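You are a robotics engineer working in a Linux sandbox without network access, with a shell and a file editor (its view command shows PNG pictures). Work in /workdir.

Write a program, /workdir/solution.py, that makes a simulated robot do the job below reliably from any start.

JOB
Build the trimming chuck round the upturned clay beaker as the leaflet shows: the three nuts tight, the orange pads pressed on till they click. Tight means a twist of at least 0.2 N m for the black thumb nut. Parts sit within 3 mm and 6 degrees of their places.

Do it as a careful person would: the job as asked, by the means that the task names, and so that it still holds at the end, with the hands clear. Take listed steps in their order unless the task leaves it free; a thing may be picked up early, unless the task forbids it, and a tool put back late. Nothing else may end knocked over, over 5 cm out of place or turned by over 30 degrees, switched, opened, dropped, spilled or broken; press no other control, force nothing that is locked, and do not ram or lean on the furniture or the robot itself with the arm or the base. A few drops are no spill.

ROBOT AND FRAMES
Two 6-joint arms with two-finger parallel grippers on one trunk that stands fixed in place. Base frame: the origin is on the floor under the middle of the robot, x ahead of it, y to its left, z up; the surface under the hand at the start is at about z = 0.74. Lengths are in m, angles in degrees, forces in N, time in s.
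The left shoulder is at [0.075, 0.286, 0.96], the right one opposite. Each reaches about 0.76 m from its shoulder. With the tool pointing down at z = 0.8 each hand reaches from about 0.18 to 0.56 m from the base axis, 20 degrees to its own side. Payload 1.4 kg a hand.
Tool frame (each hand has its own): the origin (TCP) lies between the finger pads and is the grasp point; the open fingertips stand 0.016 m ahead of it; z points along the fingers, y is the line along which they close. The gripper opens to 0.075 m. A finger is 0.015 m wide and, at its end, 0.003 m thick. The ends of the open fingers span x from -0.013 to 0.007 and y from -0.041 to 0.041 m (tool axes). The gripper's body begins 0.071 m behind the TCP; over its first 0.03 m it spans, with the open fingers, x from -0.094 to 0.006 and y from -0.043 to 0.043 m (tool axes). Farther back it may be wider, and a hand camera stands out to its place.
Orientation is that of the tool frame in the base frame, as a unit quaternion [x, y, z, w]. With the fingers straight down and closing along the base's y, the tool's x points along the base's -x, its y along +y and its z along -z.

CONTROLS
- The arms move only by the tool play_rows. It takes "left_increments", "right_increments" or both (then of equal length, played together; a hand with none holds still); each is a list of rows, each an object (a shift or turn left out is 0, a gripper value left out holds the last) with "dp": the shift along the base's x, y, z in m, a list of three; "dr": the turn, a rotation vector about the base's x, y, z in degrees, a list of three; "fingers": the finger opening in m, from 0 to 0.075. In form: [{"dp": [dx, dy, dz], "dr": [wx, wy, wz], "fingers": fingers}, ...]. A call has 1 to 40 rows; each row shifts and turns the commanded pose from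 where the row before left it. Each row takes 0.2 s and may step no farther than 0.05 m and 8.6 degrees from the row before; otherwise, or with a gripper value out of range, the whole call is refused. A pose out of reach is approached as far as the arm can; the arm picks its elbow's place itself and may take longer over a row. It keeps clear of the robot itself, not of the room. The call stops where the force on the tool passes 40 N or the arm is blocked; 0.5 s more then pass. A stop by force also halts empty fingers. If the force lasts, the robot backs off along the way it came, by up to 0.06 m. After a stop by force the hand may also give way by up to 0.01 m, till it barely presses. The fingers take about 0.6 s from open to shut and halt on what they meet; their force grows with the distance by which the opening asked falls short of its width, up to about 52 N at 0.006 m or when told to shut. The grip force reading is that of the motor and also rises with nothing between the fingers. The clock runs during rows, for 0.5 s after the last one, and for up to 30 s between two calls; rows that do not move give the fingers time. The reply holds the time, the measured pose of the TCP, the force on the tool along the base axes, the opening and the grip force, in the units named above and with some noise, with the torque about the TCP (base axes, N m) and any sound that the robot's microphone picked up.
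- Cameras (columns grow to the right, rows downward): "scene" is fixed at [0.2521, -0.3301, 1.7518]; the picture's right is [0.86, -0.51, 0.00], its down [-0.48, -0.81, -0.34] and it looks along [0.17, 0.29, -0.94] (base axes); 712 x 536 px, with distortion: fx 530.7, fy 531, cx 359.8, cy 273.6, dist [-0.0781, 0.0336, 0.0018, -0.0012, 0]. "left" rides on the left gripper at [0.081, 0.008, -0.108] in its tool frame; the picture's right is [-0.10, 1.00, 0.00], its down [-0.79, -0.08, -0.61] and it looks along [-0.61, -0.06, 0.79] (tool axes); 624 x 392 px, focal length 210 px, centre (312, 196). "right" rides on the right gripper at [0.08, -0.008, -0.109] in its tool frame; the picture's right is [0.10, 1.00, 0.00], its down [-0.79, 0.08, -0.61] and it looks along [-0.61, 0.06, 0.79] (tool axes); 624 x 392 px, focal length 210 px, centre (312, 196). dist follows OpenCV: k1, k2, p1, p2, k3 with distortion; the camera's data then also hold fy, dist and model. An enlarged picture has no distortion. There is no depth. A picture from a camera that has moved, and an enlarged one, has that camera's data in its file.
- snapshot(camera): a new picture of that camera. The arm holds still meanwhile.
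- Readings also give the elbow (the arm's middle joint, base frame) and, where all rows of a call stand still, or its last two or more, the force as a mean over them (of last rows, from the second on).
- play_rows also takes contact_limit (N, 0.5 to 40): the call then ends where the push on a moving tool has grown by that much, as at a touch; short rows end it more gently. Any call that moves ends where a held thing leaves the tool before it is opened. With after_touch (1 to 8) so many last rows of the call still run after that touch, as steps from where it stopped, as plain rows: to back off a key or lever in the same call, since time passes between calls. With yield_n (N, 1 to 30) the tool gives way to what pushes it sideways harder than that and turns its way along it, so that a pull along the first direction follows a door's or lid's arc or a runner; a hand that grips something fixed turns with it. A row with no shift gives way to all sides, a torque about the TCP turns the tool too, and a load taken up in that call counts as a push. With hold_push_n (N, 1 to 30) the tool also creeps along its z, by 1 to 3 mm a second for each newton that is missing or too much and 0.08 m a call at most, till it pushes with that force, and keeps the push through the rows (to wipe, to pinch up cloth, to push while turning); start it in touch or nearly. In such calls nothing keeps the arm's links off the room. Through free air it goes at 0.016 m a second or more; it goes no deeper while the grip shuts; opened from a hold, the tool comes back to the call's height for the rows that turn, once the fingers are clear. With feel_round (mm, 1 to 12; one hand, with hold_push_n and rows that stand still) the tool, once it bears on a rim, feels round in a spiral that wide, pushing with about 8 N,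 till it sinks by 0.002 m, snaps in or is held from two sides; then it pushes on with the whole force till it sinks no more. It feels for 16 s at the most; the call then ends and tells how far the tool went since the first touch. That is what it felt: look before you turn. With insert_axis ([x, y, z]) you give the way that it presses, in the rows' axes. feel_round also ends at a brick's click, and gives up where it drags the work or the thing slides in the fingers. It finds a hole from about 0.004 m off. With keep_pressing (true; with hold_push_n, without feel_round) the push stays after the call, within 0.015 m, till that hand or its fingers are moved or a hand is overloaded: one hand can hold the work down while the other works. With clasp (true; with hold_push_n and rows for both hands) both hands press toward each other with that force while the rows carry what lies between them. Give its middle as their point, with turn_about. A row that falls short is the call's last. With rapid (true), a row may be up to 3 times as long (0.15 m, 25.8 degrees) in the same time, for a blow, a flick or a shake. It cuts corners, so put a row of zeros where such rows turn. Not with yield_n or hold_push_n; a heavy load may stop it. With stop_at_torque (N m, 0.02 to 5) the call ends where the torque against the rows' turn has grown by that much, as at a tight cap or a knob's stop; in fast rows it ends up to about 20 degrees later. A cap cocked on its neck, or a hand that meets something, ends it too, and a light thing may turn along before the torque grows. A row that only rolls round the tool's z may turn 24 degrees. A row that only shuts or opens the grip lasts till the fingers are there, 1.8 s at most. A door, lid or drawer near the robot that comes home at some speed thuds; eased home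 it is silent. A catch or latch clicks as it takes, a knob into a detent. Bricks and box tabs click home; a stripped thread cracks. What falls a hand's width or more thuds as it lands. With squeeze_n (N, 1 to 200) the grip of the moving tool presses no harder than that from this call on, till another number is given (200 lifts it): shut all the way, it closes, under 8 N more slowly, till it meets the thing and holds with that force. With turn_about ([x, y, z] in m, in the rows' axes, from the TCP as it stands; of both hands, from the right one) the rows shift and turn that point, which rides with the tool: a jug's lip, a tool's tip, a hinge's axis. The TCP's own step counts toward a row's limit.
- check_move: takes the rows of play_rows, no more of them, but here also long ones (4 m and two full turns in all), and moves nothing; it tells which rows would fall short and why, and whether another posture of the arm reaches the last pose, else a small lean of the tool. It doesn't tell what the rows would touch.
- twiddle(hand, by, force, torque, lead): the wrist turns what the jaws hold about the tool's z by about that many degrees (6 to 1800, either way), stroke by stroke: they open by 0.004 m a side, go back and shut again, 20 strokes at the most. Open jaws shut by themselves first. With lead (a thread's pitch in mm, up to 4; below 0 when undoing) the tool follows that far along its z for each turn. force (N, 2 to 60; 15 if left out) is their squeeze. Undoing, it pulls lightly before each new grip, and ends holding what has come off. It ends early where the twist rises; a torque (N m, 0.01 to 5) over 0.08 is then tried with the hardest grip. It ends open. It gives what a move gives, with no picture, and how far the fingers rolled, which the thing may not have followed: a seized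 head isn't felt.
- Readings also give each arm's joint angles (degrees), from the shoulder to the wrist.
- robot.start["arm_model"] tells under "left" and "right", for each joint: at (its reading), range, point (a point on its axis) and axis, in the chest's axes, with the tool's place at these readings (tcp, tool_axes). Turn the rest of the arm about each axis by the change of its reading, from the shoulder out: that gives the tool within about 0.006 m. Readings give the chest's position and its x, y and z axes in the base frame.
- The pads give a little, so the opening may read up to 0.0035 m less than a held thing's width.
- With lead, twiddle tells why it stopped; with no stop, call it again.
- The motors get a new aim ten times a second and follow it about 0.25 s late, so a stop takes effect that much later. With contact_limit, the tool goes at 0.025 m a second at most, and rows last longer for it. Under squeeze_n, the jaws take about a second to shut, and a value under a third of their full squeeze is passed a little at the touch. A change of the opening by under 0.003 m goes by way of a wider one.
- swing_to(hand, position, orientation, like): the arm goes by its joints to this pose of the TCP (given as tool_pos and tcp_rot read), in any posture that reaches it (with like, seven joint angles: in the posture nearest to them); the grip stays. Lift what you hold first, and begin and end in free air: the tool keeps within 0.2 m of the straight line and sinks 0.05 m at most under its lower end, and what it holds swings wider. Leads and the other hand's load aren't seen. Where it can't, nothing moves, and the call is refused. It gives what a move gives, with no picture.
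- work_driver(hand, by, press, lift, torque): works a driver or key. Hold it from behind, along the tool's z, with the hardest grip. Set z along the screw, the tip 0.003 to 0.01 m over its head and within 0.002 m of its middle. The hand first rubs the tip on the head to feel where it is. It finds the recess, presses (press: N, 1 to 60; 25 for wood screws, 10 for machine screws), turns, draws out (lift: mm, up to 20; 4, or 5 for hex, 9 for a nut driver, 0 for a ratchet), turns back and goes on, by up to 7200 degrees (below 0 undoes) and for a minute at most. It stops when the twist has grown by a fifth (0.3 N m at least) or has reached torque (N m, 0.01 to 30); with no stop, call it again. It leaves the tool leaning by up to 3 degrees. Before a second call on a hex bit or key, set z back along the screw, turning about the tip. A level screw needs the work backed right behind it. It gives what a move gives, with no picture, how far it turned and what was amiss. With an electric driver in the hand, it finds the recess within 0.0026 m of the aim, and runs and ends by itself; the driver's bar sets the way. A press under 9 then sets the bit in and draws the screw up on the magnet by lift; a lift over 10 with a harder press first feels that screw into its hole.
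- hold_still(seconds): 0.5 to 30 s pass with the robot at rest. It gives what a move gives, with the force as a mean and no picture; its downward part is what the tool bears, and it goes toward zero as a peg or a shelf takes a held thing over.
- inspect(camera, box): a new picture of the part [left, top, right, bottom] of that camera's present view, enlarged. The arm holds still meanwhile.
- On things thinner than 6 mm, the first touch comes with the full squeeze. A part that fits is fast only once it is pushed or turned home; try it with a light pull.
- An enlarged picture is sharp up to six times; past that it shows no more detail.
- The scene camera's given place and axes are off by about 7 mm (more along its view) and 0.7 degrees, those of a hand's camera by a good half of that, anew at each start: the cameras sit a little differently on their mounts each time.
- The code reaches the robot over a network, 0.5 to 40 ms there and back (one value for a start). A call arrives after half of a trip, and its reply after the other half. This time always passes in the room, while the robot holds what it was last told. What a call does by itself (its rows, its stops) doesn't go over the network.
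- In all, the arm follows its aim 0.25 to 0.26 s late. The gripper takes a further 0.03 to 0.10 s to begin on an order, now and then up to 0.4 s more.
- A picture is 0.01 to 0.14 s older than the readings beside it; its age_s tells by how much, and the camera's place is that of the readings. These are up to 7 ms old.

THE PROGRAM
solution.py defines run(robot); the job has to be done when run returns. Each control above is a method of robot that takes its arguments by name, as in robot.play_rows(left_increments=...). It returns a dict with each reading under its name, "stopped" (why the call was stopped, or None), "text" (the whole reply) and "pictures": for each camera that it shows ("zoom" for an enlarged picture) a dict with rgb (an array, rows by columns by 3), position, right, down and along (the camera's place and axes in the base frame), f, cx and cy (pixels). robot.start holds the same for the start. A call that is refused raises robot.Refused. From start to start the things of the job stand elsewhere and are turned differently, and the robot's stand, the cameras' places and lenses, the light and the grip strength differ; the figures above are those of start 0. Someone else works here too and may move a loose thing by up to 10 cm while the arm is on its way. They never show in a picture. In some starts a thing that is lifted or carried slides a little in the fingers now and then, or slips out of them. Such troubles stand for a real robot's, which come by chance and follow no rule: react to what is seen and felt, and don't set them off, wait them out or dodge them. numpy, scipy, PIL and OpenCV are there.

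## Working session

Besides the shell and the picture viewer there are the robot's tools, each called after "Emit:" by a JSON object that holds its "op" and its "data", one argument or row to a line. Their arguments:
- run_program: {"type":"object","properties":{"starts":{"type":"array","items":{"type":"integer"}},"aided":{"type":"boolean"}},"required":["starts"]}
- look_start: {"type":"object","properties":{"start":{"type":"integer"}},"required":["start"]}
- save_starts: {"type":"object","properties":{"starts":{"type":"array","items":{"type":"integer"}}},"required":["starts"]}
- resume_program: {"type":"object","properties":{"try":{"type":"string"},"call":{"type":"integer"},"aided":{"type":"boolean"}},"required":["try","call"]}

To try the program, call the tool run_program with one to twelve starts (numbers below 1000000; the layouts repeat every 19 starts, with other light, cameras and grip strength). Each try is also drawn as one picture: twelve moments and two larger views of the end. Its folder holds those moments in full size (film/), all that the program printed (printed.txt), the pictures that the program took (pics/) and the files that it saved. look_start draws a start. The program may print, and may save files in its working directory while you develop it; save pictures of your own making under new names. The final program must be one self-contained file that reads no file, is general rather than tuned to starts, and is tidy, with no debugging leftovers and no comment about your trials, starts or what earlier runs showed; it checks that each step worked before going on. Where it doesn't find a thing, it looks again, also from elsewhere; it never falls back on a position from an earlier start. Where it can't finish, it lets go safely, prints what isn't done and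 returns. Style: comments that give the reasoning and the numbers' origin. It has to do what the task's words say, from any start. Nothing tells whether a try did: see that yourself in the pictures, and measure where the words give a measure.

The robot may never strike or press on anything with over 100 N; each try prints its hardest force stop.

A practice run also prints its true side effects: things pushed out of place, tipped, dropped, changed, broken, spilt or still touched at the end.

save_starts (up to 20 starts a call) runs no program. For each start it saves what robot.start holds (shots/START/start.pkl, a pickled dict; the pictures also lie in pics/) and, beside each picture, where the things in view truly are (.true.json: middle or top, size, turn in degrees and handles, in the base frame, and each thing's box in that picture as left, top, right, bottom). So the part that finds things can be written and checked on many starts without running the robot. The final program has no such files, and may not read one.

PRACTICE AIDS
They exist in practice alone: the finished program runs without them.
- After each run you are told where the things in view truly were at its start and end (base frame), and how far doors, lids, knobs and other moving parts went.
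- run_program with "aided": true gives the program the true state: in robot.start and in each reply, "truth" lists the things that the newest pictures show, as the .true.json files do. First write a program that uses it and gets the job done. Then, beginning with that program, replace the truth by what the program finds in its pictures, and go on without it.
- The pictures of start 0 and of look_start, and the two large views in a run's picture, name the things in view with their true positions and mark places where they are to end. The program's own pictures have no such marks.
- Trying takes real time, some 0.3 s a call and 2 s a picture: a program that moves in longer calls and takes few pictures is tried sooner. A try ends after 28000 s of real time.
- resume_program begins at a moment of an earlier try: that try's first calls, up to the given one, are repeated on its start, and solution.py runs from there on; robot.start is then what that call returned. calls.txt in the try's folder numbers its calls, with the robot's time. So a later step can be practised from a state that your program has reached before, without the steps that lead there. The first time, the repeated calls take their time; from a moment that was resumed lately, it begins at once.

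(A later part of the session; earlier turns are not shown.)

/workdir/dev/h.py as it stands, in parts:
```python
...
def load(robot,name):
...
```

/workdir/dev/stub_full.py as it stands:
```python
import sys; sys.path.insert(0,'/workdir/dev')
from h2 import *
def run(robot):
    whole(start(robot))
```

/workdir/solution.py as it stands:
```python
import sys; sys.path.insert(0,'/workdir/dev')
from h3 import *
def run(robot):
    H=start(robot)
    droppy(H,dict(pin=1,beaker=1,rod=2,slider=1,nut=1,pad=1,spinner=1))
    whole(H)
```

```bash
cd /workdir; cat tmp/kinA.txt tmp/kinB.txt | tail -12 | grep "^8\|^18"; grep -H "^!! " runs/0[23]*/log.txt | grep -v "note stops\|DROP\|forced\|036_" | cut -c1-170 | tail -70
```

```text
8 done 16 carries 17 rows 1719 nopost 0 strokes [135, 170, 170] 81s ['push pad [ 0.67 -0.02  0.74] 4.5 170 135 [-29.54   5.21   0.  ]']
18 done 16 carries 19 rows 1928 nopost 0 strokes [85, 155, 170] 68s ['push spinner [ 0.75 -0.06  0.74] 7.5 140 60 [-61.28  51.42   0.  ]']
runs/033_start33/log.txt:!! the rod is not where it should be
runs/033_start33/log.txt:!! the rod is not where it should be
runs/033_start33/log.txt:!! the rod is not where it should be
runs/033_start35/log.txt:!! RECOVERED after 0
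runs/033_start35/log.txt:!! no rod out of the rack 3
runs/033_start35/log.txt:!! RECOVERED after 0
runs/035_start24/log.txt:!! LAND pin from [ 0.5  -0.3   0.81] -> (array([-81.,  24.]), array([-1., 13.])) h 46 call 130
runs/035_start24/log.txt:!! LAND rod from [ 0.33 -0.41  0.83] -> (array([  4., -12.]), array([ 5., 77.])) h 72 call 144
runs/035_start24/log.txt:!! LAND rod from [ 0.43 -0.29  0.84] -> (array([ 19., -56.]), array([-4., 17.])) h 72 call 158
runs/035_start24/log.txt:!! LAND rod from [ 0.44 -0.27  0.83] -> (array([71., 33.]), array([-7., 19.])) h 72 call 173
runs/035_start24/log.txt:!! LAND spinner from [ 0.46 -0.1   0.86] -> (array([-46., -16.]), array([36., 55.])) h 19 call 187
runs/035_start24/log.txt:!! LAND pad from [0.5  0.07 0.81] -> (array([127.,  61.]), array([ 0., 18.])) h 18 call 201
runs/035_start24/log.txt:!! LAND nut from [ 0.42 -0.08  0.83] -> (array([-26.,  30.]), array([ 0., 14.])) h 14 call 215
runs/035_start24/log.txt:!! LAND slider from [ 0.43 -0.05  0.83] -> (array([-63.,  16.]), array([ 0., 40.])) h 22 call 230
runs/035_start24/log.txt:!! LAND cone from [ 0.53 -0.16  0.82] -> (array([  31., -172.]), array([ 0., 24.])) h 24 call 244
runs/035_start24/log.txt:!! LAND beaker from [ 0.57 -0.25  0.81] -> (array([41., 19.]), array([-19.,  81.])) h 105 call 259
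runs/035_start24/log.txt:!! LAND pad from [ 0.52 -0.02  0.85] -> (array([10., 53.]), array([ 0., 18.])) h 18 call 273
runs/035_start24/log.txt:!! LAND nut from [ 0.55 -0.    0.82] -> (array([18., 36.]), array([-1., 28.])) h 14 call 288
runs/035_start24/log.txt:!! LAND slider from [0.34 0.03 0.77] -> (array([16., 35.]), array([ 0., 22.])) h 22 call 303
runs/035_start24/log.txt:!! skip pad
runs/035_start24/log.txt:!! LAND nut from [ 0.6  -0.1   0.83] -> (array([30., 31.]), array([ 0., 14.])) h 14 call 320
runs/035_start24/log.txt:!! LAND slider from [0.42 0.03 0.8 ] -> (array([36.,  7.]), array([ 0., 22.])) h 22 call 335
runs/035_start25/log.txt:!! LAND pin from [ 0.58 -0.27  0.81] -> (array([-21., -39.]), array([ 0., 46.])) h 46 call 78
runs/035_start25/log.txt:!! LAND rod from [ 0.49 -0.23  0.83] -> (array([-83., -53.]), array([-6., 18.])) h 72 call 92
runs/035_start25/log.txt:!! LAND rod from [ 0.45 -0.28  0.83] -> (array([-63.,  -7.]), array([-5., 17.])) h 72 call 106
runs/035_start25/log.txt:!! LAND rod from [ 0.32 -0.34  0.83] -> (array([-15., -24.]), array([-6., 19.])) h 72 call 120
runs/035_start25/log.txt:!! LAND spinner from [ 0.57 -0.48  0.81] -> (array([-29., -32.]), array([ 0., 19.])) h 19 call 135
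runs/035_start25/log.txt:!! LAND pad from [ 0.55 -0.14  0.84] -> (array([ 99., 157.]), array([ 0., 18.])) h 18 call 150
runs/035_start25/log.txt:!! trouble nut the nut is not where it should be
runs/035_start25/log.txt:!! LAND slider from [ 0.27 -0.08  0.82] -> (array([16.,  9.]), array([ 0., 22.])) h 22 call 170
runs/035_start25/log.txt:!! LAND cone from [ 0.56 -0.18  0.82] -> (array([-69.,  13.]), array([35., 65.])) h 24 call 184
runs/035_start25/log.txt:!! LAND beaker from [ 0.52 -0.32  0.81] -> (array([-39., -17.]), array([  0., 105.])) h 105 call 199
runs/035_start25/log.txt:!! LAND pad from [0.5  0.03 0.78] -> (array([49., 49.]), array([ 0., 18.])) h 18 call 215
runs/035_start25/log.txt:!! LAND nut from [ 0.43 -0.11  0.82] -> (array([-36.,  17.]), array([ 0., 14.])) h 14 call 229
runs/035_start25/log.txt:!! LAND slider from [0.47 0.01 0.83] -> (array([-43.,  65.]), array([ 0., 22.])) h 22 call 244
runs/035_start25/log.txt:!! skip pad
runs/035_start25/log.txt:!! LAND nut from [ 0.56 -0.04  0.82] -> (array([-19.,  70.]), array([ 0., 14.])) h 14 call 258
runs/035_start25/log.txt:!! LAND slider from [0.53 0.02 0.78] -> (array([ 36., 110.]), array([ 0., 24.])) h 22 call 274
runs/035_start27/log.txt:!! LAND pin from [ 0.58 -0.4   0.81] -> (array([  8., -25.]), array([ 0., 46.])) h 46 call 78
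runs/035_start27/log.txt:!! LAND rod from [ 0.51 -0.22  0.81] -> (array([ 26., -31.]), array([-5., 61.])) h 72 call 93
runs/035_start27/log.txt:!! LAND rod from [ 0.46 -0.29  0.8 ] -> (array([ 24., -42.]), array([-5., 18.])) h 72 call 107
runs/035_start27/log.txt:!! LAND rod from [ 0.49 -0.33  0.83] -> (array([-17.,  17.]), array([-7., 19.])) h 72 call 121
runs/035_start27/log.txt:!! trouble spinner the spinner is not where it should be
runs/035_start27/log.txt:!! LAND pad from [ 0.54 -0.1   0.84] -> (array([ 1., 58.]), array([36., 54.])) h 18 call 141
runs/035_start27/log.txt:!! LAND nut from [ 0.41 -0.02  0.83] -> (array([-27.,  36.]), array([ 0., 14.])) h 14 call 155
runs/035_start27/log.txt:!! LAND slider from [ 0.38 -0.08  0.83] -> (array([-12.,  23.]), array([ 0., 22.])) h 22 call 169
runs/035_start27/log.txt:!! trouble cone the cone was not between the fingers
runs/035_start27/log.txt:!! LAND beaker from [ 0.64 -0.34  0.83] -> (array([-128.,   -1.]), array([-23.,  84.])) h 105 call 195
runs/035_start27/log.txt:!! LAND pad from [0.39 0.02 0.78] -> (array([47., 34.]), array([ 0., 18.])) h 18 call 209
runs/035_start27/log.txt:!! LAND nut from [ 0.55 -0.23  0.83] -> (array([ 29., -51.]), array([ 0., 14.])) h 14 call 223
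runs/035_start27/log.txt:!! LAND slider from [0.47 0.03 0.82] -> (array([ 2., 53.]), array([ 0., 24.])) h 22 call 237
runs/035_start27/log.txt:!! LAND pad from [ 0.59 -0.1   0.82] -> (array([-50.,  62.]), array([36., 54.])) h 18 call 253
runs/035_start27/log.txt:!! LAND nut from [0.5  0.18 0.82] -> (array([-4., 46.]), array([ 0., 14.])) h 14 call 267
runs/035_start27/log.txt:!! LAND slider from [0.69 0.08 0.82] -> (array([18., 35.]), array([ 0., 22.])) h 22 call 283
runs/035_start31/log.txt:!! LAND pin from [ 0.73 -0.32  0.81] -> (array([ 50., -53.]), array([-2., 14.])) h 46 call 91
runs/035_start31/log.txt:!! LAND rod from [ 0.47 -0.2   0.8 ] -> (array([ -9., -18.]), array([-6., 18.])) h 72 call 106
runs/035_start31/log.txt:!! LAND rod from [ 0.39 -0.29  0.83] -> (array([ 22., -26.]), array([-4., 17.])) h 72 call 121
runs/035_start31/log.txt:!! LAND rod from [ 0.41 -0.3   0.83] -> (array([-34., -48.]), array([-6., 18.])) h 72 call 135
runs/035_start31/log.txt:!! LAND spinner from [ 0.64 -0.27  0.84] -> (array([  4., -42.]), array([24., 43.])) h 19 call 150
runs/035_start31/log.txt:!! LAND pad from [ 0.51 -0.05  0.81] -> (array([-35.,  42.]), array([ 0., 18.])) h 18 call 165
runs/035_start31/log.txt:!! LAND nut from [ 0.56 -0.07  0.83] -> (array([-49.,  21.]), array([36., 50.])) h 14 call 179
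runs/035_start31/log.txt:!! LAND slider from [ 0.38 -0.01  0.82] -> (array([-31.,  34.]), array([ 0., 22.])) h 22 call 194
runs/035_start31/log.txt:!! LAND cone from [ 0.63 -0.22  0.81] -> (array([  7., -67.]), array([ 0., 24.])) h 24 call 209
runs/035_start31/log.txt:!! LAND beaker from [ 0.43 -0.45  0.82] -> (array([-101.,   27.]), array([-15.,  77.])) h 105 call 224
runs/035_start31/log.txt:!! LAND pad from [0.55 0.02 0.82] -> (array([-73., -25.]), array([ 0., 18.])) h 18 call 240
runs/035_start31/log.txt:!! LAND nut from [ 0.57 -0.26  0.82] -> (array([-12., -39.]), array([ 0., 14.])) h 14 call 255
runs/035_start31/log.txt:!! LAND slider from [0.38 0.08 0.79] -> (array([-29., -52.]), array([ 0., 22.])) h 22 call 269
runs/035_start31/log.txt:!! LAND pad from [ 0.64 -0.07  0.85] -> (array([-3., 53.]), array([36., 54.])) h 18 call 284
runs/035_start31/log.txt:!! LAND nut from [0.44 0.2  0.82] -> (array([-55.,  42.]), array([ 0., 14.])) h 14 call 301
runs/035_start31/log.txt:!! LAND slider from [0.68 0.14 0.82] -> (array([ 1., 79.]), array([ 0., 22.])) h 22 call 316
```

```bash
cd /workdir; cp dev/stub_full.py solution.py
```

```text
(no output)
```

Emit:
{"op": "run_program", "data": {
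  "starts": [41,45,48,53,56,46,50,51]
}}

```text
start 41: the program ran to its end; ended at 473 s after 701 calls; force stops 0; side effects: none; picture: runs/037_start41/film.png
truly, at the start (base frame, m): chuck plate middle [0.571, -0.107, 0.77], turned -87.0 degrees; centre pin middle [0.4, -0.164, 0.763], turned 34.0 degrees; centring cone middle [0.653, -0.34, 0.752], turned 137.0 degrees; leather-hard beaker middle [0.278, -0.363, 0.792], turned -147.0 degrees; trimming spinner middle [0.621, -0.439, 0.749], turned -170.0 degrees; chuck slider middle [0.267, -0.04, 0.751], turned -79.0 degrees; chuck rod middle [0.491, -0.311, 0.781], turned -68.0 degrees; chuck slider middle [0.664, 0.107, 0.751], turned -89.0 degrees; chuck rod middle [0.508, -0.352, 0.781], turned -68.0 degrees; chuck slider middle [0.289, 0.064, 0.751], turned 145.0 degrees; chuck rod middle [0.524, -0.392, 0.781], turned -68.0 degrees; black thumb nut middle [0.384, -0.249, 0.747], turned 132.0 degrees; chuck pad middle [0.526, 0.181, 0.749], turned 13.0 degrees; black thumb nut middle [0.322, -0.021, 0.747], turned -109.0 degrees; chuck pad middle [0.385, -0.089, 0.749], turned -79.0 degrees; black thumb nut middle [0.607, 0.08, 0.747], turned 75.0 degrees
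truly, at the end (base frame, m): chuck plate middle [0.571, -0.107, 0.77], turned -88.0 degrees; centre pin middle [0.4, -0.164, 0.763], turned 34.0 degrees; centring cone middle [0.653, -0.34, 0.752], turned 137.0 degrees; leather-hard beaker middle [0.278, -0.363, 0.792], turned -147.0 degrees; trimming spinner middle [0.621, -0.439, 0.749], turned -170.0 degrees; chuck slider middle [0.532, -0.045, 0.787], turned 123.0 degrees; chuck rod middle [0.491, -0.311, 0.781], turned -68.0 degrees; chuck slider middle [0.538, -0.172, 0.787], turned -117.0 degrees; chuck rod middle [0.508, -0.352, 0.781], turned -68.0 degrees; chuck slider middle [0.644, -0.103, 0.787], turned 2.0 degrees; chuck rod middle [0.524, -0.392, 0.781], turned -68.0 degrees; black thumb nut middle [0.384, -0.249, 0.747], turned 132.0 degrees; chuck pad middle [0.526, 0.181, 0.749], turned 13.0 degrees; black thumb nut middle [0.663, -0.103, 0.801], turned -148.0 degrees; chuck pad middle [0.385, -0.089, 0.749], turned -79.0 degrees; black thumb nut middle [0.607, 0.08, 0.747], turned 75.0 degrees
!! lost right 0.817 0.847 [-0.8 -0.4  0.8]
!! nut 1: the nut is not where it should be
!! nut 1: the nut is not where it should be
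!! nut 1: the nut is not where it should be
!! nut 1: the nut is not where it should be
!! nut 1: the nut is not where it should be
!! nut 1: the nut is not where it should be
!! nut 1: the nut is not where it should be
GAVE UP Trouble('nut 1: the nut is not where it should be')

start 45: the program ran to its end; ended at 1799 s after 1416 calls; force stops 0; side effects: none; picture: runs/037_start45/film.png
truly, at the start (base frame, m): chuck plate middle [0.513, -0.165, 0.77], turned -90.0 degrees; centre pin middle [0.346, -0.295, 0.763], turned 102.0 degrees; centring cone middle [0.423, -0.589, 0.752], turned 93.0 degrees; leather-hard beaker middle [0.332, -0.416, 0.792], turned 73.0 degrees; trimming spinner middle [0.671, -0.386, 0.749], turned 113.0 degrees; chuck slider middle [0.487, 0.122, 0.751], turned 92.0 degrees; chuck rod middle [0.484, -0.428, 0.781], turned -113.0 degrees; chuck slider middle [0.683, -0.272, 0.751], turned -78.0 degrees; chuck rod middle [0.467, -0.469, 0.781], turned -113.0 degrees; chuck slider middle [0.454, 0.026, 0.751], turned 141.0 degrees; chuck rod middle [0.45, -0.51, 0.781], turned -113.0 degrees; black thumb nut middle [0.329, -0.075, 0.747], turned 175.0 degrees; chuck pad middle [0.621, 0.066, 0.749], turned 154.0 degrees; black thumb nut middle [0.313, -0.183, 0.747], turned -119.0 degrees; chuck pad middle [0.656, 0.156, 0.749], turned -75.0 degrees; black thumb nut middle [0.593, 0.147, 0.747], turned 8.0 degrees
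truly, at the end (base frame, m): chuck plate middle [0.513, -0.165, 0.77], turned -90.0 degrees; leather-hard beaker middle [0.514, -0.165, 0.828], turned 113.0 degrees; trimming spinner middle [0.513, -0.164, 0.89], turned 138.0 degrees; chuck slider middle [0.586, -0.165, 0.787], turned 0.0 degrees; chuck slider middle [0.477, -0.228, 0.787], turned -120.0 degrees; chuck rod middle [0.489, -0.122, 0.816], turned -68.0 degrees; chuck slider middle [0.477, -0.102, 0.787], turned 120.0 degrees; chuck rod middle [0.488, -0.208, 0.816], turned -33.0 degrees; black thumb nut middle [0.605, -0.165, 0.795], turned 95.0 degrees; chuck pad middle [0.564, -0.165, 0.848], turned 88.0 degrees; black thumb nut middle [0.467, -0.085, 0.795], turned -154.0 degrees; chuck pad middle [0.489, -0.122, 0.848], turned -115.0 degrees; black thumb nut middle [0.467, -0.245, 0.795], turned -104.0 degrees; chuck pad middle [0.488, -0.208, 0.848], turned -131.0 degrees; rod block middle [0.475, -0.448, 0.752], turned -113.0 degrees; witness cone middle [0.482, 0.315, 0.764], turned -82.0 degrees
!! clearing the way: the slider is not where it should be
!! clearing the way: the pad is not where it should be
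!! spinner: the spinner does not sit right
   inspect spinner 0.8702702702702703 [0.6 0.7] 0.6
BUILT 1779.6

start 48: the program ran to its end; ended at 1762 s after 1231 calls; force stops 0; side effects: none; picture: runs/037_start48/film.png
truly, at the start (base frame, m): chuck plate middle [0.493, 0.352, 0.77], turned -43.0 degrees; centre pin middle [0.624, 0.051, 0.763], turned 36.0 degrees; centring cone middle [0.785, 0.238, 0.752], turned 75.0 degrees; leather-hard beaker middle [0.684, 0.136, 0.792], turned -94.0 degrees; trimming spinner middle [0.676, 0.409, 0.749], turned 126.0 degrees; chuck slider middle [0.084, 0.486, 0.751], turned 159.0 degrees; chuck rod middle [0.453, 0.119, 0.781], turned -29.0 degrees; chuck slider middle [0.353, 0.603, 0.751], turned 121.0 degrees; chuck rod middle [0.492, 0.097, 0.781], turned -29.0 degrees; chuck slider middle [0.402, 0.501, 0.751], turned 162.0 degrees; chuck rod middle [0.53, 0.075, 0.781], turned -29.0 degrees; black thumb nut middle [0.616, 0.241, 0.747], turned -163.0 degrees; chuck pad middle [0.286, 0.318, 0.749], turned -84.0 degrees; black thumb nut middle [0.168, 0.548, 0.747], turned -152.0 degrees; chuck pad middle [0.333, 0.46, 0.749], turned 63.0 degrees; black thumb nut middle [0.546, 0.574, 0.747], turned 117.0 degrees
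truly, at the end (base frame, m): chuck plate middle [0.493, 0.352, 0.77], turned -43.0 degrees; centre pin middle [0.493, 0.352, 0.785], turned 77.0 degrees; centring cone middle [0.492, 0.352, 0.788], turned 54.0 degrees; leather-hard beaker middle [0.493, 0.352, 0.828], turned -69.0 degrees; trimming spinner middle [0.494, 0.352, 0.89], turned 150.0 degrees; chuck slider middle [0.422, 0.369, 0.787], turned 167.0 degrees; chuck rod middle [0.508, 0.304, 0.816], turned 10.0 degrees; chuck slider middle [0.543, 0.405, 0.787], turned 47.0 degrees; chuck rod middle [0.528, 0.388, 0.816], turned -29.0 degrees; chuck slider middle [0.514, 0.282, 0.787], turned -74.0 degrees; chuck rod middle [0.445, 0.363, 0.816], turned -15.0 degrees; black thumb nut middle [0.519, 0.264, 0.795], turned 146.0 degrees; chuck pad middle [0.445, 0.363, 0.848], turned -154.0 degrees; black thumb nut middle [0.556, 0.419, 0.795], turned 142.0 degrees; chuck pad middle [0.528, 0.388, 0.848], turned 79.0 degrees; black thumb nut middle [0.403, 0.374, 0.795], turned 72.0 degrees
!! lost left 0.881 0.932 [11.5 10.6 -1. ]
!! rod 1: the rod is not where it should be
!! rod 1: the rod is not where it should be
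   inspect spinner 0.944954128440367 [1.5 0.7] 0.4
BUILT 1743.1

start 53: the program ran to its end; ended at 1564 s after 1089 calls; force stops 0; side effects: none; picture: runs/037_start53/film.png
truly, at the start (base frame, m): chuck plate middle [0.513, -0.115, 0.77], turned -90.0 degrees; centre pin middle [0.62, -0.441, 0.763], turned -91.0 degrees; centring cone middle [0.553, -0.391, 0.752], turned 126.0 degrees; leather-hard beaker middle [0.283, -0.204, 0.792], turned -113.0 degrees; trimming spinner middle [0.517, -0.301, 0.749], turned 47.0 degrees; chuck slider middle [0.538, 0.213, 0.751], turned 161.0 degrees; chuck rod middle [0.431, -0.306, 0.781], turned -89.0 degrees; chuck slider middle [0.569, 0.119, 0.751], turned 37.0 degrees; chuck rod middle [0.432, -0.35, 0.781], turned -89.0 degrees; chuck slider middle [0.324, 0.154, 0.751], turned -45.0 degrees; chuck rod middle [0.433, -0.394, 0.781], turned -89.0 degrees; black thumb nut middle [0.304, -0.022, 0.747], turned 35.0 degrees; chuck pad middle [0.319, -0.112, 0.749], turned 64.0 degrees; black thumb nut middle [0.421, 0.049, 0.747], turned -151.0 degrees; chuck pad middle [0.666, -0.016, 0.749], turned -59.0 degrees; black thumb nut middle [0.756, 0.166, 0.747], turned 17.0 degrees
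truly, at the end (base frame, m): chuck plate middle [0.513, -0.115, 0.77], turned -90.0 degrees; leather-hard beaker middle [0.513, -0.115, 0.828], turned -138.0 degrees; trimming spinner middle [0.512, -0.115, 0.89], turned 72.0 degrees; chuck slider middle [0.477, -0.052, 0.787], turned 119.0 degrees; chuck slider middle [0.586, -0.115, 0.787], turned -1.0 degrees; chuck rod middle [0.488, -0.072, 0.816], turned -54.0 degrees; chuck slider middle [0.476, -0.177, 0.787], turned -120.0 degrees; chuck rod middle [0.488, -0.158, 0.816], turned -20.0 degrees; black thumb nut middle [0.467, -0.035, 0.795], turned -16.0 degrees; chuck pad middle [0.564, -0.115, 0.848], turned 23.0 degrees; black thumb nut middle [0.605, -0.115, 0.795], turned 142.0 degrees; chuck pad middle [0.488, -0.158, 0.848], turned -44.0 degrees; black thumb nut middle [0.466, -0.194, 0.795], turned -73.0 degrees; chuck pad middle [0.488, -0.072, 0.848], turned -127.0 degrees; rod block middle [0.431, -0.328, 0.752], turned -89.0 degrees; witness cone middle [0.482, 0.365, 0.764], turned -82.0 degrees
!! lost right 0.852 0.875 [ 1.3 -3.2 -1.9]
   inspect spinner 0.944578313253012 [0.3 0.5] 0.5
BUILT 1543.7

start 56: the program ran to its end; ended at 1613 s after 1088 calls; force stops 0; side effects: none; picture: runs/037_start56/film.png
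truly, at the start (base frame, m): chuck plate middle [0.575, -0.121, 0.77], turned -87.0 degrees; centre pin middle [0.295, -0.28, 0.763], turned -166.0 degrees; centring cone middle [0.746, -0.375, 0.752], turned -86.0 degrees; leather-hard beaker middle [0.494, -0.51, 0.792], turned -37.0 degrees; trimming spinner middle [0.74, -0.047, 0.749], turned 124.0 degrees; chuck slider middle [0.408, 0.252, 0.751], turned 87.0 degrees; chuck rod middle [0.469, -0.335, 0.781], turned -88.0 degrees; chuck slider middle [0.342, 0.073, 0.751], turned 53.0 degrees; chuck rod middle [0.471, -0.379, 0.781], turned -88.0 degrees; chuck slider middle [0.407, -0.175, 0.751], turned -169.0 degrees; chuck rod middle [0.473, -0.423, 0.781], turned -88.0 degrees; black thumb nut middle [0.595, 0.205, 0.747], turned -11.0 degrees; chuck pad middle [0.513, 0.098, 0.749], turned -159.0 degrees; black thumb nut middle [0.356, 0.171, 0.747], turned -62.0 degrees; chuck pad middle [0.627, 0.1, 0.749], turned -44.0 degrees; black thumb nut middle [0.582, 0.031, 0.747], turned -19.0 degrees
truly, at the end (base frame, m): chuck plate middle [0.575, -0.121, 0.77], turned -88.0 degrees; centring cone middle [0.575, -0.121, 0.788], turned -20.0 degrees; leather-hard beaker middle [0.576, -0.121, 0.828], turned 8.0 degrees; trimming spinner middle [0.575, -0.121, 0.89], turned 103.0 degrees; chuck slider middle [0.541, -0.186, 0.787], turned -117.0 degrees; chuck rod middle [0.625, -0.119, 0.816], turned -78.0 degrees; chuck slider middle [0.648, -0.118, 0.787], turned 2.0 degrees; chuck rod middle [0.549, -0.079, 0.816], turned -53.0 degrees; chuck slider middle [0.536, -0.059, 0.787], turned 122.0 degrees; chuck rod middle [0.551, -0.165, 0.816], turned -20.0 degrees; black thumb nut middle [0.526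, -0.043, 0.795], turned -53.0 degrees; chuck pad middle [0.549, -0.079, 0.848], turned -179.0 degrees; black thumb nut middle [0.667, -0.117, 0.795], turned -144.0 degrees; chuck pad middle [0.551, -0.165, 0.848], turned -20.0 degrees; black thumb nut middle [0.532, -0.202, 0.795], turned -7.0 degrees; chuck pad middle [0.625, -0.119, 0.848], turned -123.0 degrees
!! lost left 0.829 0.856 [ 7.  -1.1 -1.3]
   inspect spinner 0.959409594095941 [0.2 0.4] 0.9
BUILT 1592.7

start 46: the program ran to its end; ended at 1606 s after 1113 calls; force stops 0; side effects: none; picture: runs/037_start46/film.png
truly, at the start (base frame, m): chuck plate middle [0.497, -0.137, 0.77], turned -90.0 degrees; centre pin middle [0.592, -0.422, 0.763], turned 131.0 degrees; centring cone middle [0.518, -0.391, 0.752], turned 170.0 degrees; leather-hard beaker middle [0.651, -0.34, 0.792], turned -47.0 degrees; trimming spinner middle [0.314, -0.297, 0.749], turned 130.0 degrees; chuck slider middle [0.714, 0.113, 0.751], turned -122.0 degrees; chuck rod middle [0.425, -0.359, 0.781], turned -101.0 degrees; chuck slider middle [0.324, -0.072, 0.751], turned 36.0 degrees; chuck rod middle [0.417, -0.403, 0.781], turned -101.0 degrees; chuck slider middle [0.431, 0.108, 0.751], turned -21.0 degrees; chuck rod middle [0.408, -0.446, 0.781], turned -101.0 degrees; black thumb nut middle [0.66, -0.239, 0.747], turned -14.0 degrees; chuck pad middle [0.528, 0.061, 0.749], turned -79.0 degrees; black thumb nut middle [0.501, 0.222, 0.747], turned 84.0 degrees; chuck pad middle [0.573, 0.143, 0.749], turned 116.0 degrees; black thumb nut middle [0.294, 0.083, 0.747], turned 144.0 degrees
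truly, at the end (base frame, m): chuck plate middle [0.497, -0.137, 0.77], turned -91.0 degrees; leather-hard beaker middle [0.499, -0.137, 0.828], turned -23.0 degrees; trimming spinner middle [0.497, -0.137, 0.89], turned 124.0 degrees; chuck slider middle [0.46, -0.199, 0.787], turned -122.0 degrees; chuck slider middle [0.462, -0.074, 0.787], turned 119.0 degrees; chuck rod middle [0.473, -0.094, 0.816], turned -56.0 degrees; chuck slider middle [0.57, -0.138, 0.787], turned 0.0 degrees; chuck rod middle [0.472, -0.18, 0.816], turned -27.0 degrees; black thumb nut middle [0.45, -0.216, 0.795], turned -44.0 degrees; chuck pad middle [0.547, -0.138, 0.848], turned -136.0 degrees; black thumb nut middle [0.452, -0.057, 0.795], turned -11.0 degrees; chuck pad middle [0.473, -0.094, 0.848], turned 86.0 degrees; black thumb nut middle [0.589, -0.138, 0.795], turned 31.0 degrees; chuck pad middle [0.472, -0.18, 0.848], turned 58.0 degrees; rod block middle [0.421, -0.381, 0.752], turned -101.0 degrees; witness cone middle [0.482, 0.315, 0.764], turned -82.0 degrees
!! note stopped in row 13 (right hand): the held thing left the tool; the commanded pose is now the measured one
!! slider 3: the right arm was stopped on its way
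!! lost left 0.827 0.867 [1.9 2.8 2.3]
!! lost left 0.747 0.77 [-0.   0.8  0.1]
!! lost left 0.765 0.8 [ 2.  -1.   0.1]
   inspect spinner 0.8559782608695652 [0.9 1. ] 0.1
BUILT 1587.6

start 50: the program ran to its end; ended at 35 s after 31 calls; force stops 0; side effects: none; picture: runs/037_start50/film.png
truly, at the start (base frame, m): chuck plate middle [0.593, -0.106, 0.77], turned -94.0 degrees; centre pin middle [0.756, -0.365, 0.763], turned 96.0 degrees; centring cone middle [0.643, -0.313, 0.752], turned -16.0 degrees; leather-hard beaker middle [0.417, -0.452, 0.792], turned -7.0 degrees; trimming spinner middle [0.642, -0.476, 0.749], turned 17.0 degrees; chuck slider middle [0.685, 0.236, 0.751], turned -179.0 degrees; chuck rod middle [0.384, -0.248, 0.781], turned -124.0 degrees; chuck slider middle [0.324, 0.023, 0.751], turned 74.0 degrees; chuck rod middle [0.359, -0.284, 0.781], turned -124.0 degrees; chuck slider middle [0.352, 0.183, 0.751], turned 112.0 degrees; chuck rod middle [0.335, -0.321, 0.781], turned -124.0 degrees; black thumb nut middle [0.555, -0.297, 0.747], turned -134.0 degrees; chuck pad middle [0.432, 0.054, 0.749], turned 123.0 degrees; black thumb nut middle [0.427, -0.039, 0.747], turned 103.0 degrees; chuck pad middle [0.627, 0.072, 0.749], turned -81.0 degrees; black thumb nut middle [0.368, 0.257, 0.747], turned 0.0 degrees
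truly, at the end (base frame, m): chuck plate middle [0.593, -0.106, 0.77], turned -94.0 degrees; leather-hard beaker middle [0.417, -0.452, 0.792], turned -7.0 degrees; trimming spinner middle [0.642, -0.476, 0.749], turned 17.0 degrees; chuck slider middle [0.685, 0.236, 0.751], turned -179.0 degrees; chuck rod middle [0.384, -0.248, 0.781], turned -124.0 degrees; chuck slider middle [0.324, 0.023, 0.751], turned 74.0 degrees; chuck rod middle [0.359, -0.284, 0.781], turned -124.0 degrees; chuck slider middle [0.352, 0.183, 0.751], turned 112.0 degrees; chuck rod middle [0.335, -0.321, 0.781], turned -124.0 degrees; black thumb nut middle [0.555, -0.297, 0.747], turned -134.0 degrees; chuck pad middle [0.432, 0.054, 0.749], turned 123.0 degrees; black thumb nut middle [0.427, -0.039, 0.747], turned 103.0 degrees; chuck pad middle [0.627, 0.072, 0.749], turned -81.0 degrees; black thumb nut middle [0.368, 0.257, 0.747], turned 0.0 degrees; chuck pad middle [0.5, 0.14, 0.749], turned 161.0 degrees

GAVE UP Trouble('the plate is nowhere to be seen')

start 51: the program ran to its end; ended at 1716 s after 1259 calls; force stops 0; side effects: none; picture: runs/037_start51/film.png
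truly, at the start (base frame, m): chuck plate middle [0.572, -0.12, 0.77], turned -89.0 degrees; centre pin middle [0.52, -0.34, 0.763], turned 6.0 degrees; centring cone middle [0.324, -0.16, 0.752], turned 128.0 degrees; leather-hard beaker middle [0.716, -0.382, 0.792], turned -78.0 degrees; trimming spinner middle [0.362, -0.434, 0.749], turned 81.0 degrees; chuck slider middle [0.269, 0.072, 0.751], turned -86.0 degrees; chuck rod middle [0.475, -0.318, 0.781], turned -90.0 degrees; chuck slider middle [0.648, 0.177, 0.751], turned 53.0 degrees; chuck rod middle [0.475, -0.362, 0.781], turned -90.0 degrees; chuck slider middle [0.411, 0.154, 0.751], turned 137.0 degrees; chuck rod middle [0.475, -0.406, 0.781], turned -90.0 degrees; black thumb nut middle [0.388, 0.062, 0.747], turned -99.0 degrees; chuck pad middle [0.362, -0.06, 0.749], turned 39.0 degrees; black thumb nut middle [0.444, 0.031, 0.747], turned 83.0 degrees; chuck pad middle [0.669, 0.058, 0.749], turned -148.0 degrees; black thumb nut middle [0.563, 0.148, 0.747], turned 105.0 degrees
truly, at the end (base frame, m): chuck plate middle [0.572, -0.12, 0.77], turned -89.0 degrees; centring cone middle [0.573, -0.119, 0.788], turned 149.0 degrees; leather-hard beaker middle [0.572, -0.119, 0.828], turned -54.0 degrees; trimming spinner middle [0.572, -0.119, 0.89], turned 121.0 degrees; chuck slider middle [0.535, -0.058, 0.787], turned 121.0 degrees; chuck rod middle [0.549, -0.163, 0.816], turned -30.0 degrees; chuck slider middle [0.537, -0.184, 0.787], turned -119.0 degrees; chuck rod middle [0.547, -0.077, 0.816], turned -65.0 degrees; chuck slider middle [0.645, -0.118, 0.787], turned 1.0 degrees; black thumb nut middle [0.524, -0.041, 0.795], turned -154.0 degrees; chuck pad middle [0.622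, -0.119, 0.848], turned -1.0 degrees; black thumb nut middle [0.664, -0.118, 0.795], turned 18.0 degrees; chuck pad middle [0.549, -0.163, 0.848], turned -153.0 degrees; black thumb nut middle [0.528, -0.2, 0.795], turned -7.0 degrees; chuck pad middle [0.547, -0.077, 0.848], turned -125.0 degrees; rod block middle [0.475, -0.34, 0.752], turned -90.0 degrees
!! slider 2: the slider is not where it should be
   inspect spinner 0.8960573476702509 [0.4 0.4] 0.6
BUILT 1696.4
```

```bash
cd /workdir; cat runs/037_start50/log.txt; ls runs/037_start50/pics | head -40; grep -v "^  find" runs/037_start41/log.txt | sed -n '/===== nut/,$p' | cut -c1-200 | head -90
```

```text
GAVE UP Trouble('the plate is nowhere to be seen')
000_left.json
000_left.png
000_right.json
000_right.png
000_scene.json
000_scene.png
004_zoom.json
004_zoom.png
005_zoom.json
005_zoom.png
006_zoom.json
006_zoom.png
007_zoom.json
007_zoom.png
009_zoom.json
009_zoom.png
010_zoom.json
010_zoom.png
011_zoom.json
011_zoom.png
015_zoom.json
015_zoom.png
016_zoom.json
016_zoom.png
017_zoom.json
017_zoom.png
018_zoom.json
018_zoom.png
022_zoom.json
022_zoom.png
023_zoom.json
023_zoom.png
024_zoom.json
024_zoom.png
028_zoom.json
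028_zoom.png
029_zoom.json
029_zoom.png
030_zoom.json
030_zoom.png
===== nut 1 call 216 t 194.8
SAVED s_037_start41_216 at call 216
[217] look {'cone': 1.0} coned[0. 0. 0. 0. 0. 0.]
[218] look {'pad': 0.93} padd[0. 0. 0. 0. 0. 0.]
[219] look {'pad': 0.87} padd[0. 0. 0. 0. 0. 0.]
[220] look {'spinner': 0.89} spinnerd[0. 0. 0. 0. 0. 0.]
[221] look {'nut': 0.87} nutd[0. 0. 0. 0. 0. 0.]
plan nut 3.76 right 48 55 15  (0, 0) [ 0.32 -0.02  0.74] [ 0.67 -0.11  0.79]
[224] look {'nut': 0.84} rd[-0.18 -0.32 -0.07  0.14 -0.19  0.  ] nutd[ 1.51  2.69  0.01 -0.01  0.01 -0.01]
[226] look {'nut': 0.79} rd[-0.04  0.03  0.18 -0.13 -0.14 -0.  ] nutd[ 0.35 -0.14 -0.01  0.01  0.01 -0.05]
[228] look {'nut': 0.78} rd[ 0.06 -0.04 -0.2  -0.14 -0.02 -0.  ] nutd[-0.22  0.11  0.01  0.02  0.   -0.03]
[232] look {'nut': 0.92} rd[0. 0. 0. 0. 0. 0.] nutd[ 2.05 -0.03 25.37  0.26 -0.34  0.03]
!! lost right 0.817 0.847 [-0.8 -0.4  0.8]
[236] look {'plate': 0.87} ld[-0.18 -0.64 -0.34  0.   -0.29  0.01] rd[-0.85 -0.42  0.8  -0.26  0.2  -1.48]
[238] look {'nut': 0.84} ld[ 0.03  0.4  -0.07 -0.05  0.07  0.06] rd[-0.09  0.06  0.07  0.01 -0.06  0.02] nutd[337.85 -93.77  49.41  -0.63   0.92 -41.5 ]
[241] look {'nut': 0.87} ld[-0.18  0.1   0.07  0.01  0.04  0.04] rd[-2.22 -0.43  0.64  0.16 -0.01  0.02] nutd[ -1.55   0.87 -12.82   0.43  -0.45   1.08]
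   at [ 3.  14.2] 0.3 lag [ 0.  -0.8 -1.5]
[244] look {'nut': 0.94} ld[-0.2   0.1   0.11 -0.01  0.01  0.03] rd[-0.52 -0.03  0.4   0.13 -0.04  0.36] nutd[ 2.49  1.76  1.99  0.11 -0.46  0.71]
   at [ 0.3 16.2] 0.4 lag [ 0.5 -0.1  0.4]
   lowered 5.4 [-0.8  0.4  4.6]
[251] look {'nut': 0.87} ld[-0.22  0.12  0.06 -0.    0.01  0.02] rd[ 0.24 -0.37  1.48  0.15 -0.22  0.37] nutd[-0.93  0.43 -9.63 -0.27  0.62  0.03]
   at [0.7 6.5] 0.4 lag [-0.9  0.5  4.3]
[256] look {'nut': 0.78} ld[-0.14  0.23  0.05  0.03 -0.02  0.06] rd[-0.68 -0.71 -1.45 -0.21  0.32 -0.01] nutd[ 0.15 -0.28 -0.81 -0.12 -0.06 -0.  ]
   final nut 1 [0.8 6.7] 0.5
strokes right 48 [ 45. -15.]
[258] look {'nut': 0.9} rd[ 3.17  1.89  4.81  0.24 -0.86 -0.1 ] nutd[ 0.42 -0.14 -0.59  0.28  0.42 -0.01]
[260] look {'nut': 0.39} rd[0. 0. 0. 0. 0. 0.] nutd[0. 0. 0. 0. 0. 0.]
!! nut 1: the nut is not where it should be
[329] look {'plate': 0.92} ld[-1.08  0.42 -0.43 -0.03  0.04  0.2 ]
[331] look {'plate': 0.91} rd[ 0.63  6.88 -0.19  0.43  0.44  0.48]
MISSING {} cal [array([-1.73,  0.06, -0.64]), array([-1.13, -3.23, -2.34])]
===== nut 1 call 338 t 285.4
SAVED s_037_start41_338 at call 338
[339] look {'cone': 0.97} coned[0. 0. 0. 0. 0. 0.]
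[340] look {'pad': 0.97} padd[0. 0. 0. 0. 0. 0.]
[341] look {'pad': 0.95} padd[0. 0. 0. 0. 0. 0.]
[342] look {'pad': 0.88} padd[0. 0. 0. 0. 0. 0.]
[343] look {'spinner': 0.94} spinnerd[0. 0. 0. 0. 0. 0.]
[344] look {'nut': 0.99} nutd[0. 0. 0. 0. 0. 0.]
[345] look {'nut': 0.89} nutd[0. 0. 0. 0. 0. 0.]
[346] look {'pin': 0.48} pind[0. 0. 0. 0. 0. 0.]
strokes right 48 [ 45. -15.]
[348] look {'nut': 0.1} rd[0. 0. 0. 0. 0. 0.] nutd[0. 0. 0. 0. 0. 0.]
!! nut 1: the nut is not where it should be
[417] look {'plate': 0.91} ld[-0.81  0.08 -0.01 -0.    0.04  0.21]
[419] look {'plate': 0.91} rd[0.53 1.54 0.32 0.16 0.24 0.33]
MISSING {} cal [array([-1.73,  0.06, -0.64]), array([-1.13, -3.23, -2.34])]
===== nut 1 call 426 t 329.9
SAVED s_037_start41_426 at call 426
[427] look {'cone': 0.98} coned[0. 0. 0. 0. 0. 0.]
[428] look {'pad': 0.97} padd[0. 0. 0. 0. 0. 0.]
[429] look {'pad': 0.93} padd[0. 0. 0. 0. 0. 0.]
[430] look {'pad': 0.89} padd[0. 0. 0. 0. 0. 0.]
[431] look {'spinner': 0.94} spinnerd[0. 0. 0. 0. 0. 0.]
[432] look {'nut': 1.0} nutd[0. 0. 0. 0. 0. 0.]
[433] look {'nut': 0.9} nutd[0. 0. 0. 0. 0. 0.]
[434] look {'pin': 0.54} pind[0. 0. 0. 0. 0. 0.]
strokes right 48 [ 45. -15.]
[436] look {'nut': 0.07} rd[0. 0. 0. 0. 0. 0.] nutd[0. 0. 0. 0. 0. 0.]
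!! nut 1: the nut is not where it should be
[504] look {'plate': 0.91} ld[-0.59  0.09  0.02  0.02 -0.    0.22]
[506] look {'plate': 0.91} rd[ 0.5   0.79 -0.01  0.11  0.2   0.25]
MISSING {} cal [array([-1.73,  0.06, -0.64]), array([-1.13, -3.23, -2.34])]
===== nut 1 call 513 t 374.2
SAVED s_037_start41_513 at call 513
[514] look {'cone': 0.99} coned[0. 0. 0. 0. 0. 0.]
[515] look {'pad': 0.97} padd[0. 0. 0. 0. 0. 0.]
[516] look {'pad': 0.94} padd[0. 0. 0. 0. 0. 0.]
[517] look {'pad': 0.88} padd[0. 0. 0. 0. 0. 0.]
[518] look {'spinner': 0.93} spinnerd[0. 0. 0. 0. 0. 0.]
[519] look {'nut': 1.0} nutd[0. 0. 0. 0. 0. 0.]
[520] look {'nut': 0.91} nutd[0. 0. 0. 0. 0. 0.]
[521] look {'pin': 0.5} pind[0. 0. 0. 0. 0. 0.]
strokes right 48 [ 45. -15.]
[523] look {'nut': 0.11} rd[0. 0. 0. 0. 0. 0.] nutd[0. 0. 0. 0. 0. 0.]
!! nut 1: the nut is not where it should be
[591] look {'plate': 0.92} ld[-0.69  0.2   0.21 -0.01  0.04  0.22]
[593] look {'plate': 0.91} rd[ 0.19  1.09 -0.13  0.12  0.14  0.22]
MISSING {} cal [array([-1.73,  0.06, -0.64]), array([-1.13, -3.23, -2.34])]
===== nut 1 call 600 t 418.4
SAVED s_037_start41_600 at call 600
[601] look {'cone': 0.97} coned[0. 0. 0. 0. 0. 0.]
[602] look {'pad': 0.97} padd[0. 0. 0. 0. 0. 0.]
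[603] look {'pad': 0.95} padd[0. 0. 0. 0. 0. 0.]
[604] look {'pad': 0.89} padd[0. 0. 0. 0. 0. 0.]
[605] look {'spinner': 0.91} spinnerd[0. 0. 0. 0. 0. 0.]
[606] look {'nut': 0.99} nutd[0. 0. 0. 0. 0. 0.]
[607] look {'nut': 0.89} nutd[0. 0. 0. 0. 0. 0.]
[608] look {'pin': 0.4} pind[0. 0. 0. 0. 0. 0.]
strokes right 48 [ 45. -15.]
```

View /workdir/runs/037_start50/pics/000_scene.png

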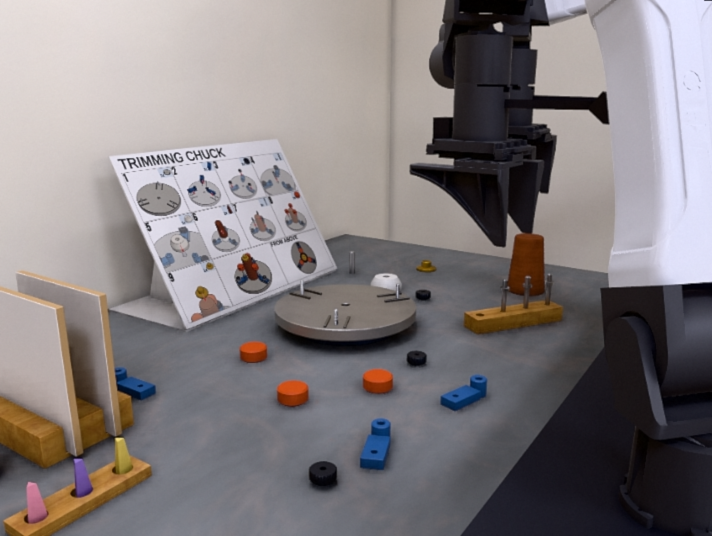

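```bash
cd /workdir; cat > dev/cams.py <<'EOF'
import glob,json,sys,numpy as np,re
fs=sorted(glob.glob('shots/*/pics/000_scene.json'),key=lambda f:int(f.split('/')[1]))
if len(sys.argv)>1 and sys.argv[1]=='runs': fs=sorted(glob.glob('runs/03[3-9]*/pics/000_scene.json'))
elif len(sys.argv)>1: fs=[f for f in fs if int(f.split('/')[1])>=int(sys.argv[1])]
for f in fs:
    d=json.load(open(f)); a=d['along']
    print(f.split('/')[1],np.round(d['position'],2),'down %.0f az %.0f'%(np.degrees(np.arcsin(-a[2])),np.degrees(np.arctan2(a[1],a[0]))),'f %.0f'%d['f'],'c %.0f %.0f'%(d['cx'],d['cy']),d.get('model',''),np.round(d.get('dist',[0])[:2],2))
EOF
python dev/cams.py; python dev/cams.py runs; du -sh runs tmp shots; df -h . | tail -1
```

```text
0 [ 0.25 -0.33  1.75] down 70 az 59 f 531 c 360 274 radial [-0.08  0.03]
1 [ 0.32 -0.36  1.86] down 74 az 62 f 510 c 360 274 radial [-0.08  0.03]
2 [0.23 0.25 1.78] down 66 az -55 f 477 c 360 274 radial [-0.08  0.03]
3 [ 0.16 -0.21  2.17] down 81 az 15 f 618 c 360 274 radial [-0.08  0.03]
4 [ 0.15 -0.14  2.22] down 76 az 9 f 657 c 360 274 radial [-0.08  0.03]
5 [0.23 0.08 1.85] down 77 az -24 f 510 c 360 274 radial [-0.08  0.03]
6 [0.07 0.14 1.85] down 68 az -23 f 568 c 360 274 radial [-0.08  0.03]
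7 [ 0.15 -0.13  1.88] down 71 az 16 f 530 c 360 274 radial [-0.08  0.03]
8 [ 0.3  -0.06  1.82] down 80 az 25 f 516 c 360 274 radial [-0.08  0.03]
9 [ 0.17 -0.21  1.85] down 74 az 28 f 515 c 360 274 radial [-0.08  0.03]
10 [-0.05  0.21  2.25] down 73 az -11 f 672 c 360 274 radial [-0.08  0.03]
11 [ 0.08 -0.46  2.2 ] down 71 az 42 f 672 c 360 274 radial [-0.08  0.03]
12 [ 0.33 -0.32  1.82] down 81 az 76 f 455 c 360 274 radial [-0.08  0.03]
13 [ 0.01 -0.2   2.15] down 70 az 22 f 672 c 360 274 radial [-0.08  0.03]
14 [0.11 0.34 2.06] down 67 az -44 f 649 c 360 274 radial [-0.08  0.03]
15 [ 0.13 -0.04  2.16] down 78 az -8 f 672 c 360 274 radial [-0.08  0.03]
16 [-0.01 -0.15  2.17] down 70 az 10 f 672 c 360 274 radial [-0.08  0.03]
17 [ 0.31 -0.4   1.82] down 72 az 60 f 566 c 360 274 radial [-0.08  0.03]
18 [ 0.15 -0.34  2.16] down 76 az 44 f 659 c 360 274 radial [-0.08  0.03]
033_start28 [ 0.25 -0.22  1.87] down 75 az 10 f 672 c 360 274 radial [-0.08  0.03]
033_start30 [ 0.11 -0.28  1.88] down 71 az 26 f 508 c 360 274 radial [-0.08  0.03]
033_start33 [0.25 0.08 1.85] down 79 az -43 f 446 c 360 274 radial [-0.08  0.03]
033_start35 [ 0.12 -0.19  2.2 ] down 79 az 19 f 672 c 360 274 radial [-0.08  0.03]
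034_start38 [ 0.26 -0.34  1.78] down 71 az 60 f 531 c 360 274 radial [-0.08  0.03]
034_start47 [ 0.08 -0.24  2.18] down 74 az 27 f 672 c 360 274 radial [-0.08  0.03]
034_start49 [ 0.2  -0.17  1.92] down 78 az 15 f 493 c 360 274 radial [-0.08  0.03]
034_start52 [ 0.28 -0.17  1.81] down 77 az 31 f 501 c 360 274 radial [-0.08  0.03]
035_start24 [ 0.12 -0.33  2.15] down 72 az 41 f 672 c 360 274 radial [-0.08  0.03]
035_start25 [0.05 0.06 2.23] down 71 az -15 f 672 c 360 274 radial [-0.08  0.03]
035_start27 [-0.03 -0.03  2.14] down 68 az 6 f 672 c 360 274 radial [-0.08  0.03]
035_start31 [-0.   -0.36  2.09] down 69 az 34 f 672 c 360 274 radial [-0.08  0.03]
036_start1 [ 0.32 -0.36  1.86] down 74 az 62 f 510 c 360 274 radial [-0.08  0.03]
036_start2 [0.23 0.25 1.78] down 66 az -55 f 477 c 360 274 radial [-0.08  0.03]
036_start3 [ 0.16 -0.21  2.17] down 81 az 15 f 618 c 360 274 radial [-0.08  0.03]
036_start4 [ 0.15 -0.14  2.22] down 76 az 9 f 657 c 360 274 radial [-0.08  0.03]
037_start41 [ 0.27 -0.12  1.84] down 85 az 1 f 429 c 360 274 radial [-0.08  0.03]
037_start45 [ 0.18 -0.1   1.88] down 73 az 12 f 520 c 360 274 radial [-0.08  0.03]
037_start46 [ 0.11 -0.25  2.12] down 73 az 35 f 672 c 360 274 radial [-0.08  0.03]
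037_start48 [0.16 0.26 1.94] down 77 az -29 f 470 c 360 274 radial [-0.08  0.03]
037_start50 [0.04 0.69 1.1 ] down 16 az -57 f 644 c 360 274 radial [-0.08  0.03]
037_start51 [ 0.3  -0.08  1.88] down 82 az 17 f 502 c 360 274 radial [-0.08  0.03]
037_start53 [ 0.12 -0.11  1.82] down 77 az 20 f 515 c 360 274 radial [-0.08  0.03]
037_start56 [0.33 0.21 1.82] down 69 az -66 f 467 c 360 274 radial [-0.08  0.03]
14G	runs
11G	tmp
71M	shots
/dev/vda        252G   26G   56G  32% /
```

Emit:
{"op": "save_starts", "data": {
  "starts": [100,101,102,103,104,105,106,107,108,109,110,111,112,113,114,115,116,117,118,119]
}}

```text
shots/100: start.pkl, pics/000_scene.true.json, pics/000_right.true.json, pics/000_left.true.json
shots/101: start.pkl, pics/000_scene.true.json, pics/000_right.true.json, pics/000_left.true.json
shots/102: start.pkl, pics/000_scene.true.json, pics/000_right.true.json, pics/000_left.true.json
shots/103: start.pkl, pics/000_scene.true.json, pics/000_right.true.json, pics/000_left.true.json
shots/104: start.pkl, pics/000_scene.true.json, pics/000_right.true.json, pics/000_left.true.json
shots/105: start.pkl, pics/000_scene.true.json, pics/000_right.true.json, pics/000_left.true.json
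shots/106: start.pkl, pics/000_scene.true.json, pics/000_right.true.json, pics/000_left.true.json
shots/107: start.pkl, pics/000_scene.true.json, pics/000_right.true.json, pics/000_left.true.json
shots/108: start.pkl, pics/000_scene.true.json, pics/000_right.true.json, pics/000_left.true.json
shots/109: start.pkl, pics/000_scene.true.json, pics/000_right.true.json, pics/000_left.true.json
shots/110: start.pkl, pics/000_scene.true.json, pics/000_right.true.json, pics/000_left.true.json
shots/111: start.pkl, pics/000_scene.true.json, pics/000_right.true.json, pics/000_left.true.json
shots/112: start.pkl, pics/000_scene.true.json, pics/000_right.true.json, pics/000_left.true.json
shots/113: start.pkl, pics/000_scene.true.json, pics/000_right.true.json, pics/000_left.true.json
shots/114: start.pkl, pics/000_scene.true.json, pics/000_right.true.json, pics/000_left.true.json
shots/115: start.pkl, pics/000_scene.true.json, pics/000_right.true.json, pics/000_left.true.json
shots/116: start.pkl, pics/000_scene.true.json, pics/000_right.true.json, pics/000_left.true.json
shots/117: start.pkl, pics/000_scene.true.json, pics/000_right.true.json, pics/000_left.true.json
shots/118: start.pkl, pics/000_scene.true.json, pics/000_right.true.json, pics/000_left.true.json
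shots/119: start.pkl, pics/000_scene.true.json, pics/000_right.true.json, pics/000_left.true.json
```

Emit:
{"op": "save_starts", "data": {
  "starts": [120,121,122,123,124,125,126,127,128,129,130,131,132,133,134,135,136,137,138,139]
}}

```text
shots/120: start.pkl, pics/000_scene.true.json, pics/000_right.true.json, pics/000_left.true.json
shots/121: start.pkl, pics/000_scene.true.json, pics/000_right.true.json, pics/000_left.true.json
shots/122: start.pkl, pics/000_scene.true.json, pics/000_right.true.json, pics/000_left.true.json
shots/123: start.pkl, pics/000_scene.true.json, pics/000_right.true.json, pics/000_left.true.json
shots/124: start.pkl, pics/000_scene.true.json, pics/000_right.true.json, pics/000_left.true.json
shots/125: start.pkl, pics/000_scene.true.json, pics/000_right.true.json, pics/000_left.true.json
shots/126: start.pkl, pics/000_scene.true.json, pics/000_right.true.json, pics/000_left.true.json
shots/127: start.pkl, pics/000_scene.true.json, pics/000_right.true.json, pics/000_left.true.json
shots/128: start.pkl, pics/000_scene.true.json, pics/000_right.true.json, pics/000_left.true.json
shots/129: start.pkl, pics/000_scene.true.json, pics/000_right.true.json, pics/000_left.true.json
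shots/130: start.pkl, pics/000_scene.true.json, pics/000_right.true.json, pics/000_left.true.json
shots/131: start.pkl, pics/000_scene.true.json, pics/000_right.true.json, pics/000_left.true.json
shots/132: start.pkl, pics/000_scene.true.json, pics/000_right.true.json, pics/000_left.true.json
shots/133: start.pkl, pics/000_scene.true.json, pics/000_right.true.json, pics/000_left.true.json
shots/134: start.pkl, pics/000_scene.true.json, pics/000_right.true.json, pics/000_left.true.json
shots/135: start.pkl, pics/000_scene.true.json, pics/000_right.true.json, pics/000_left.true.json
shots/136: start.pkl, pics/000_scene.true.json, pics/000_right.true.json, pics/000_left.true.json
shots/137: start.pkl, pics/000_scene.true.json, pics/000_right.true.json, pics/000_left.true.json
shots/138: start.pkl, pics/000_scene.true.json, pics/000_right.true.json, pics/000_left.true.json
shots/139: start.pkl, pics/000_scene.true.json, pics/000_right.true.json, pics/000_left.true.json
```

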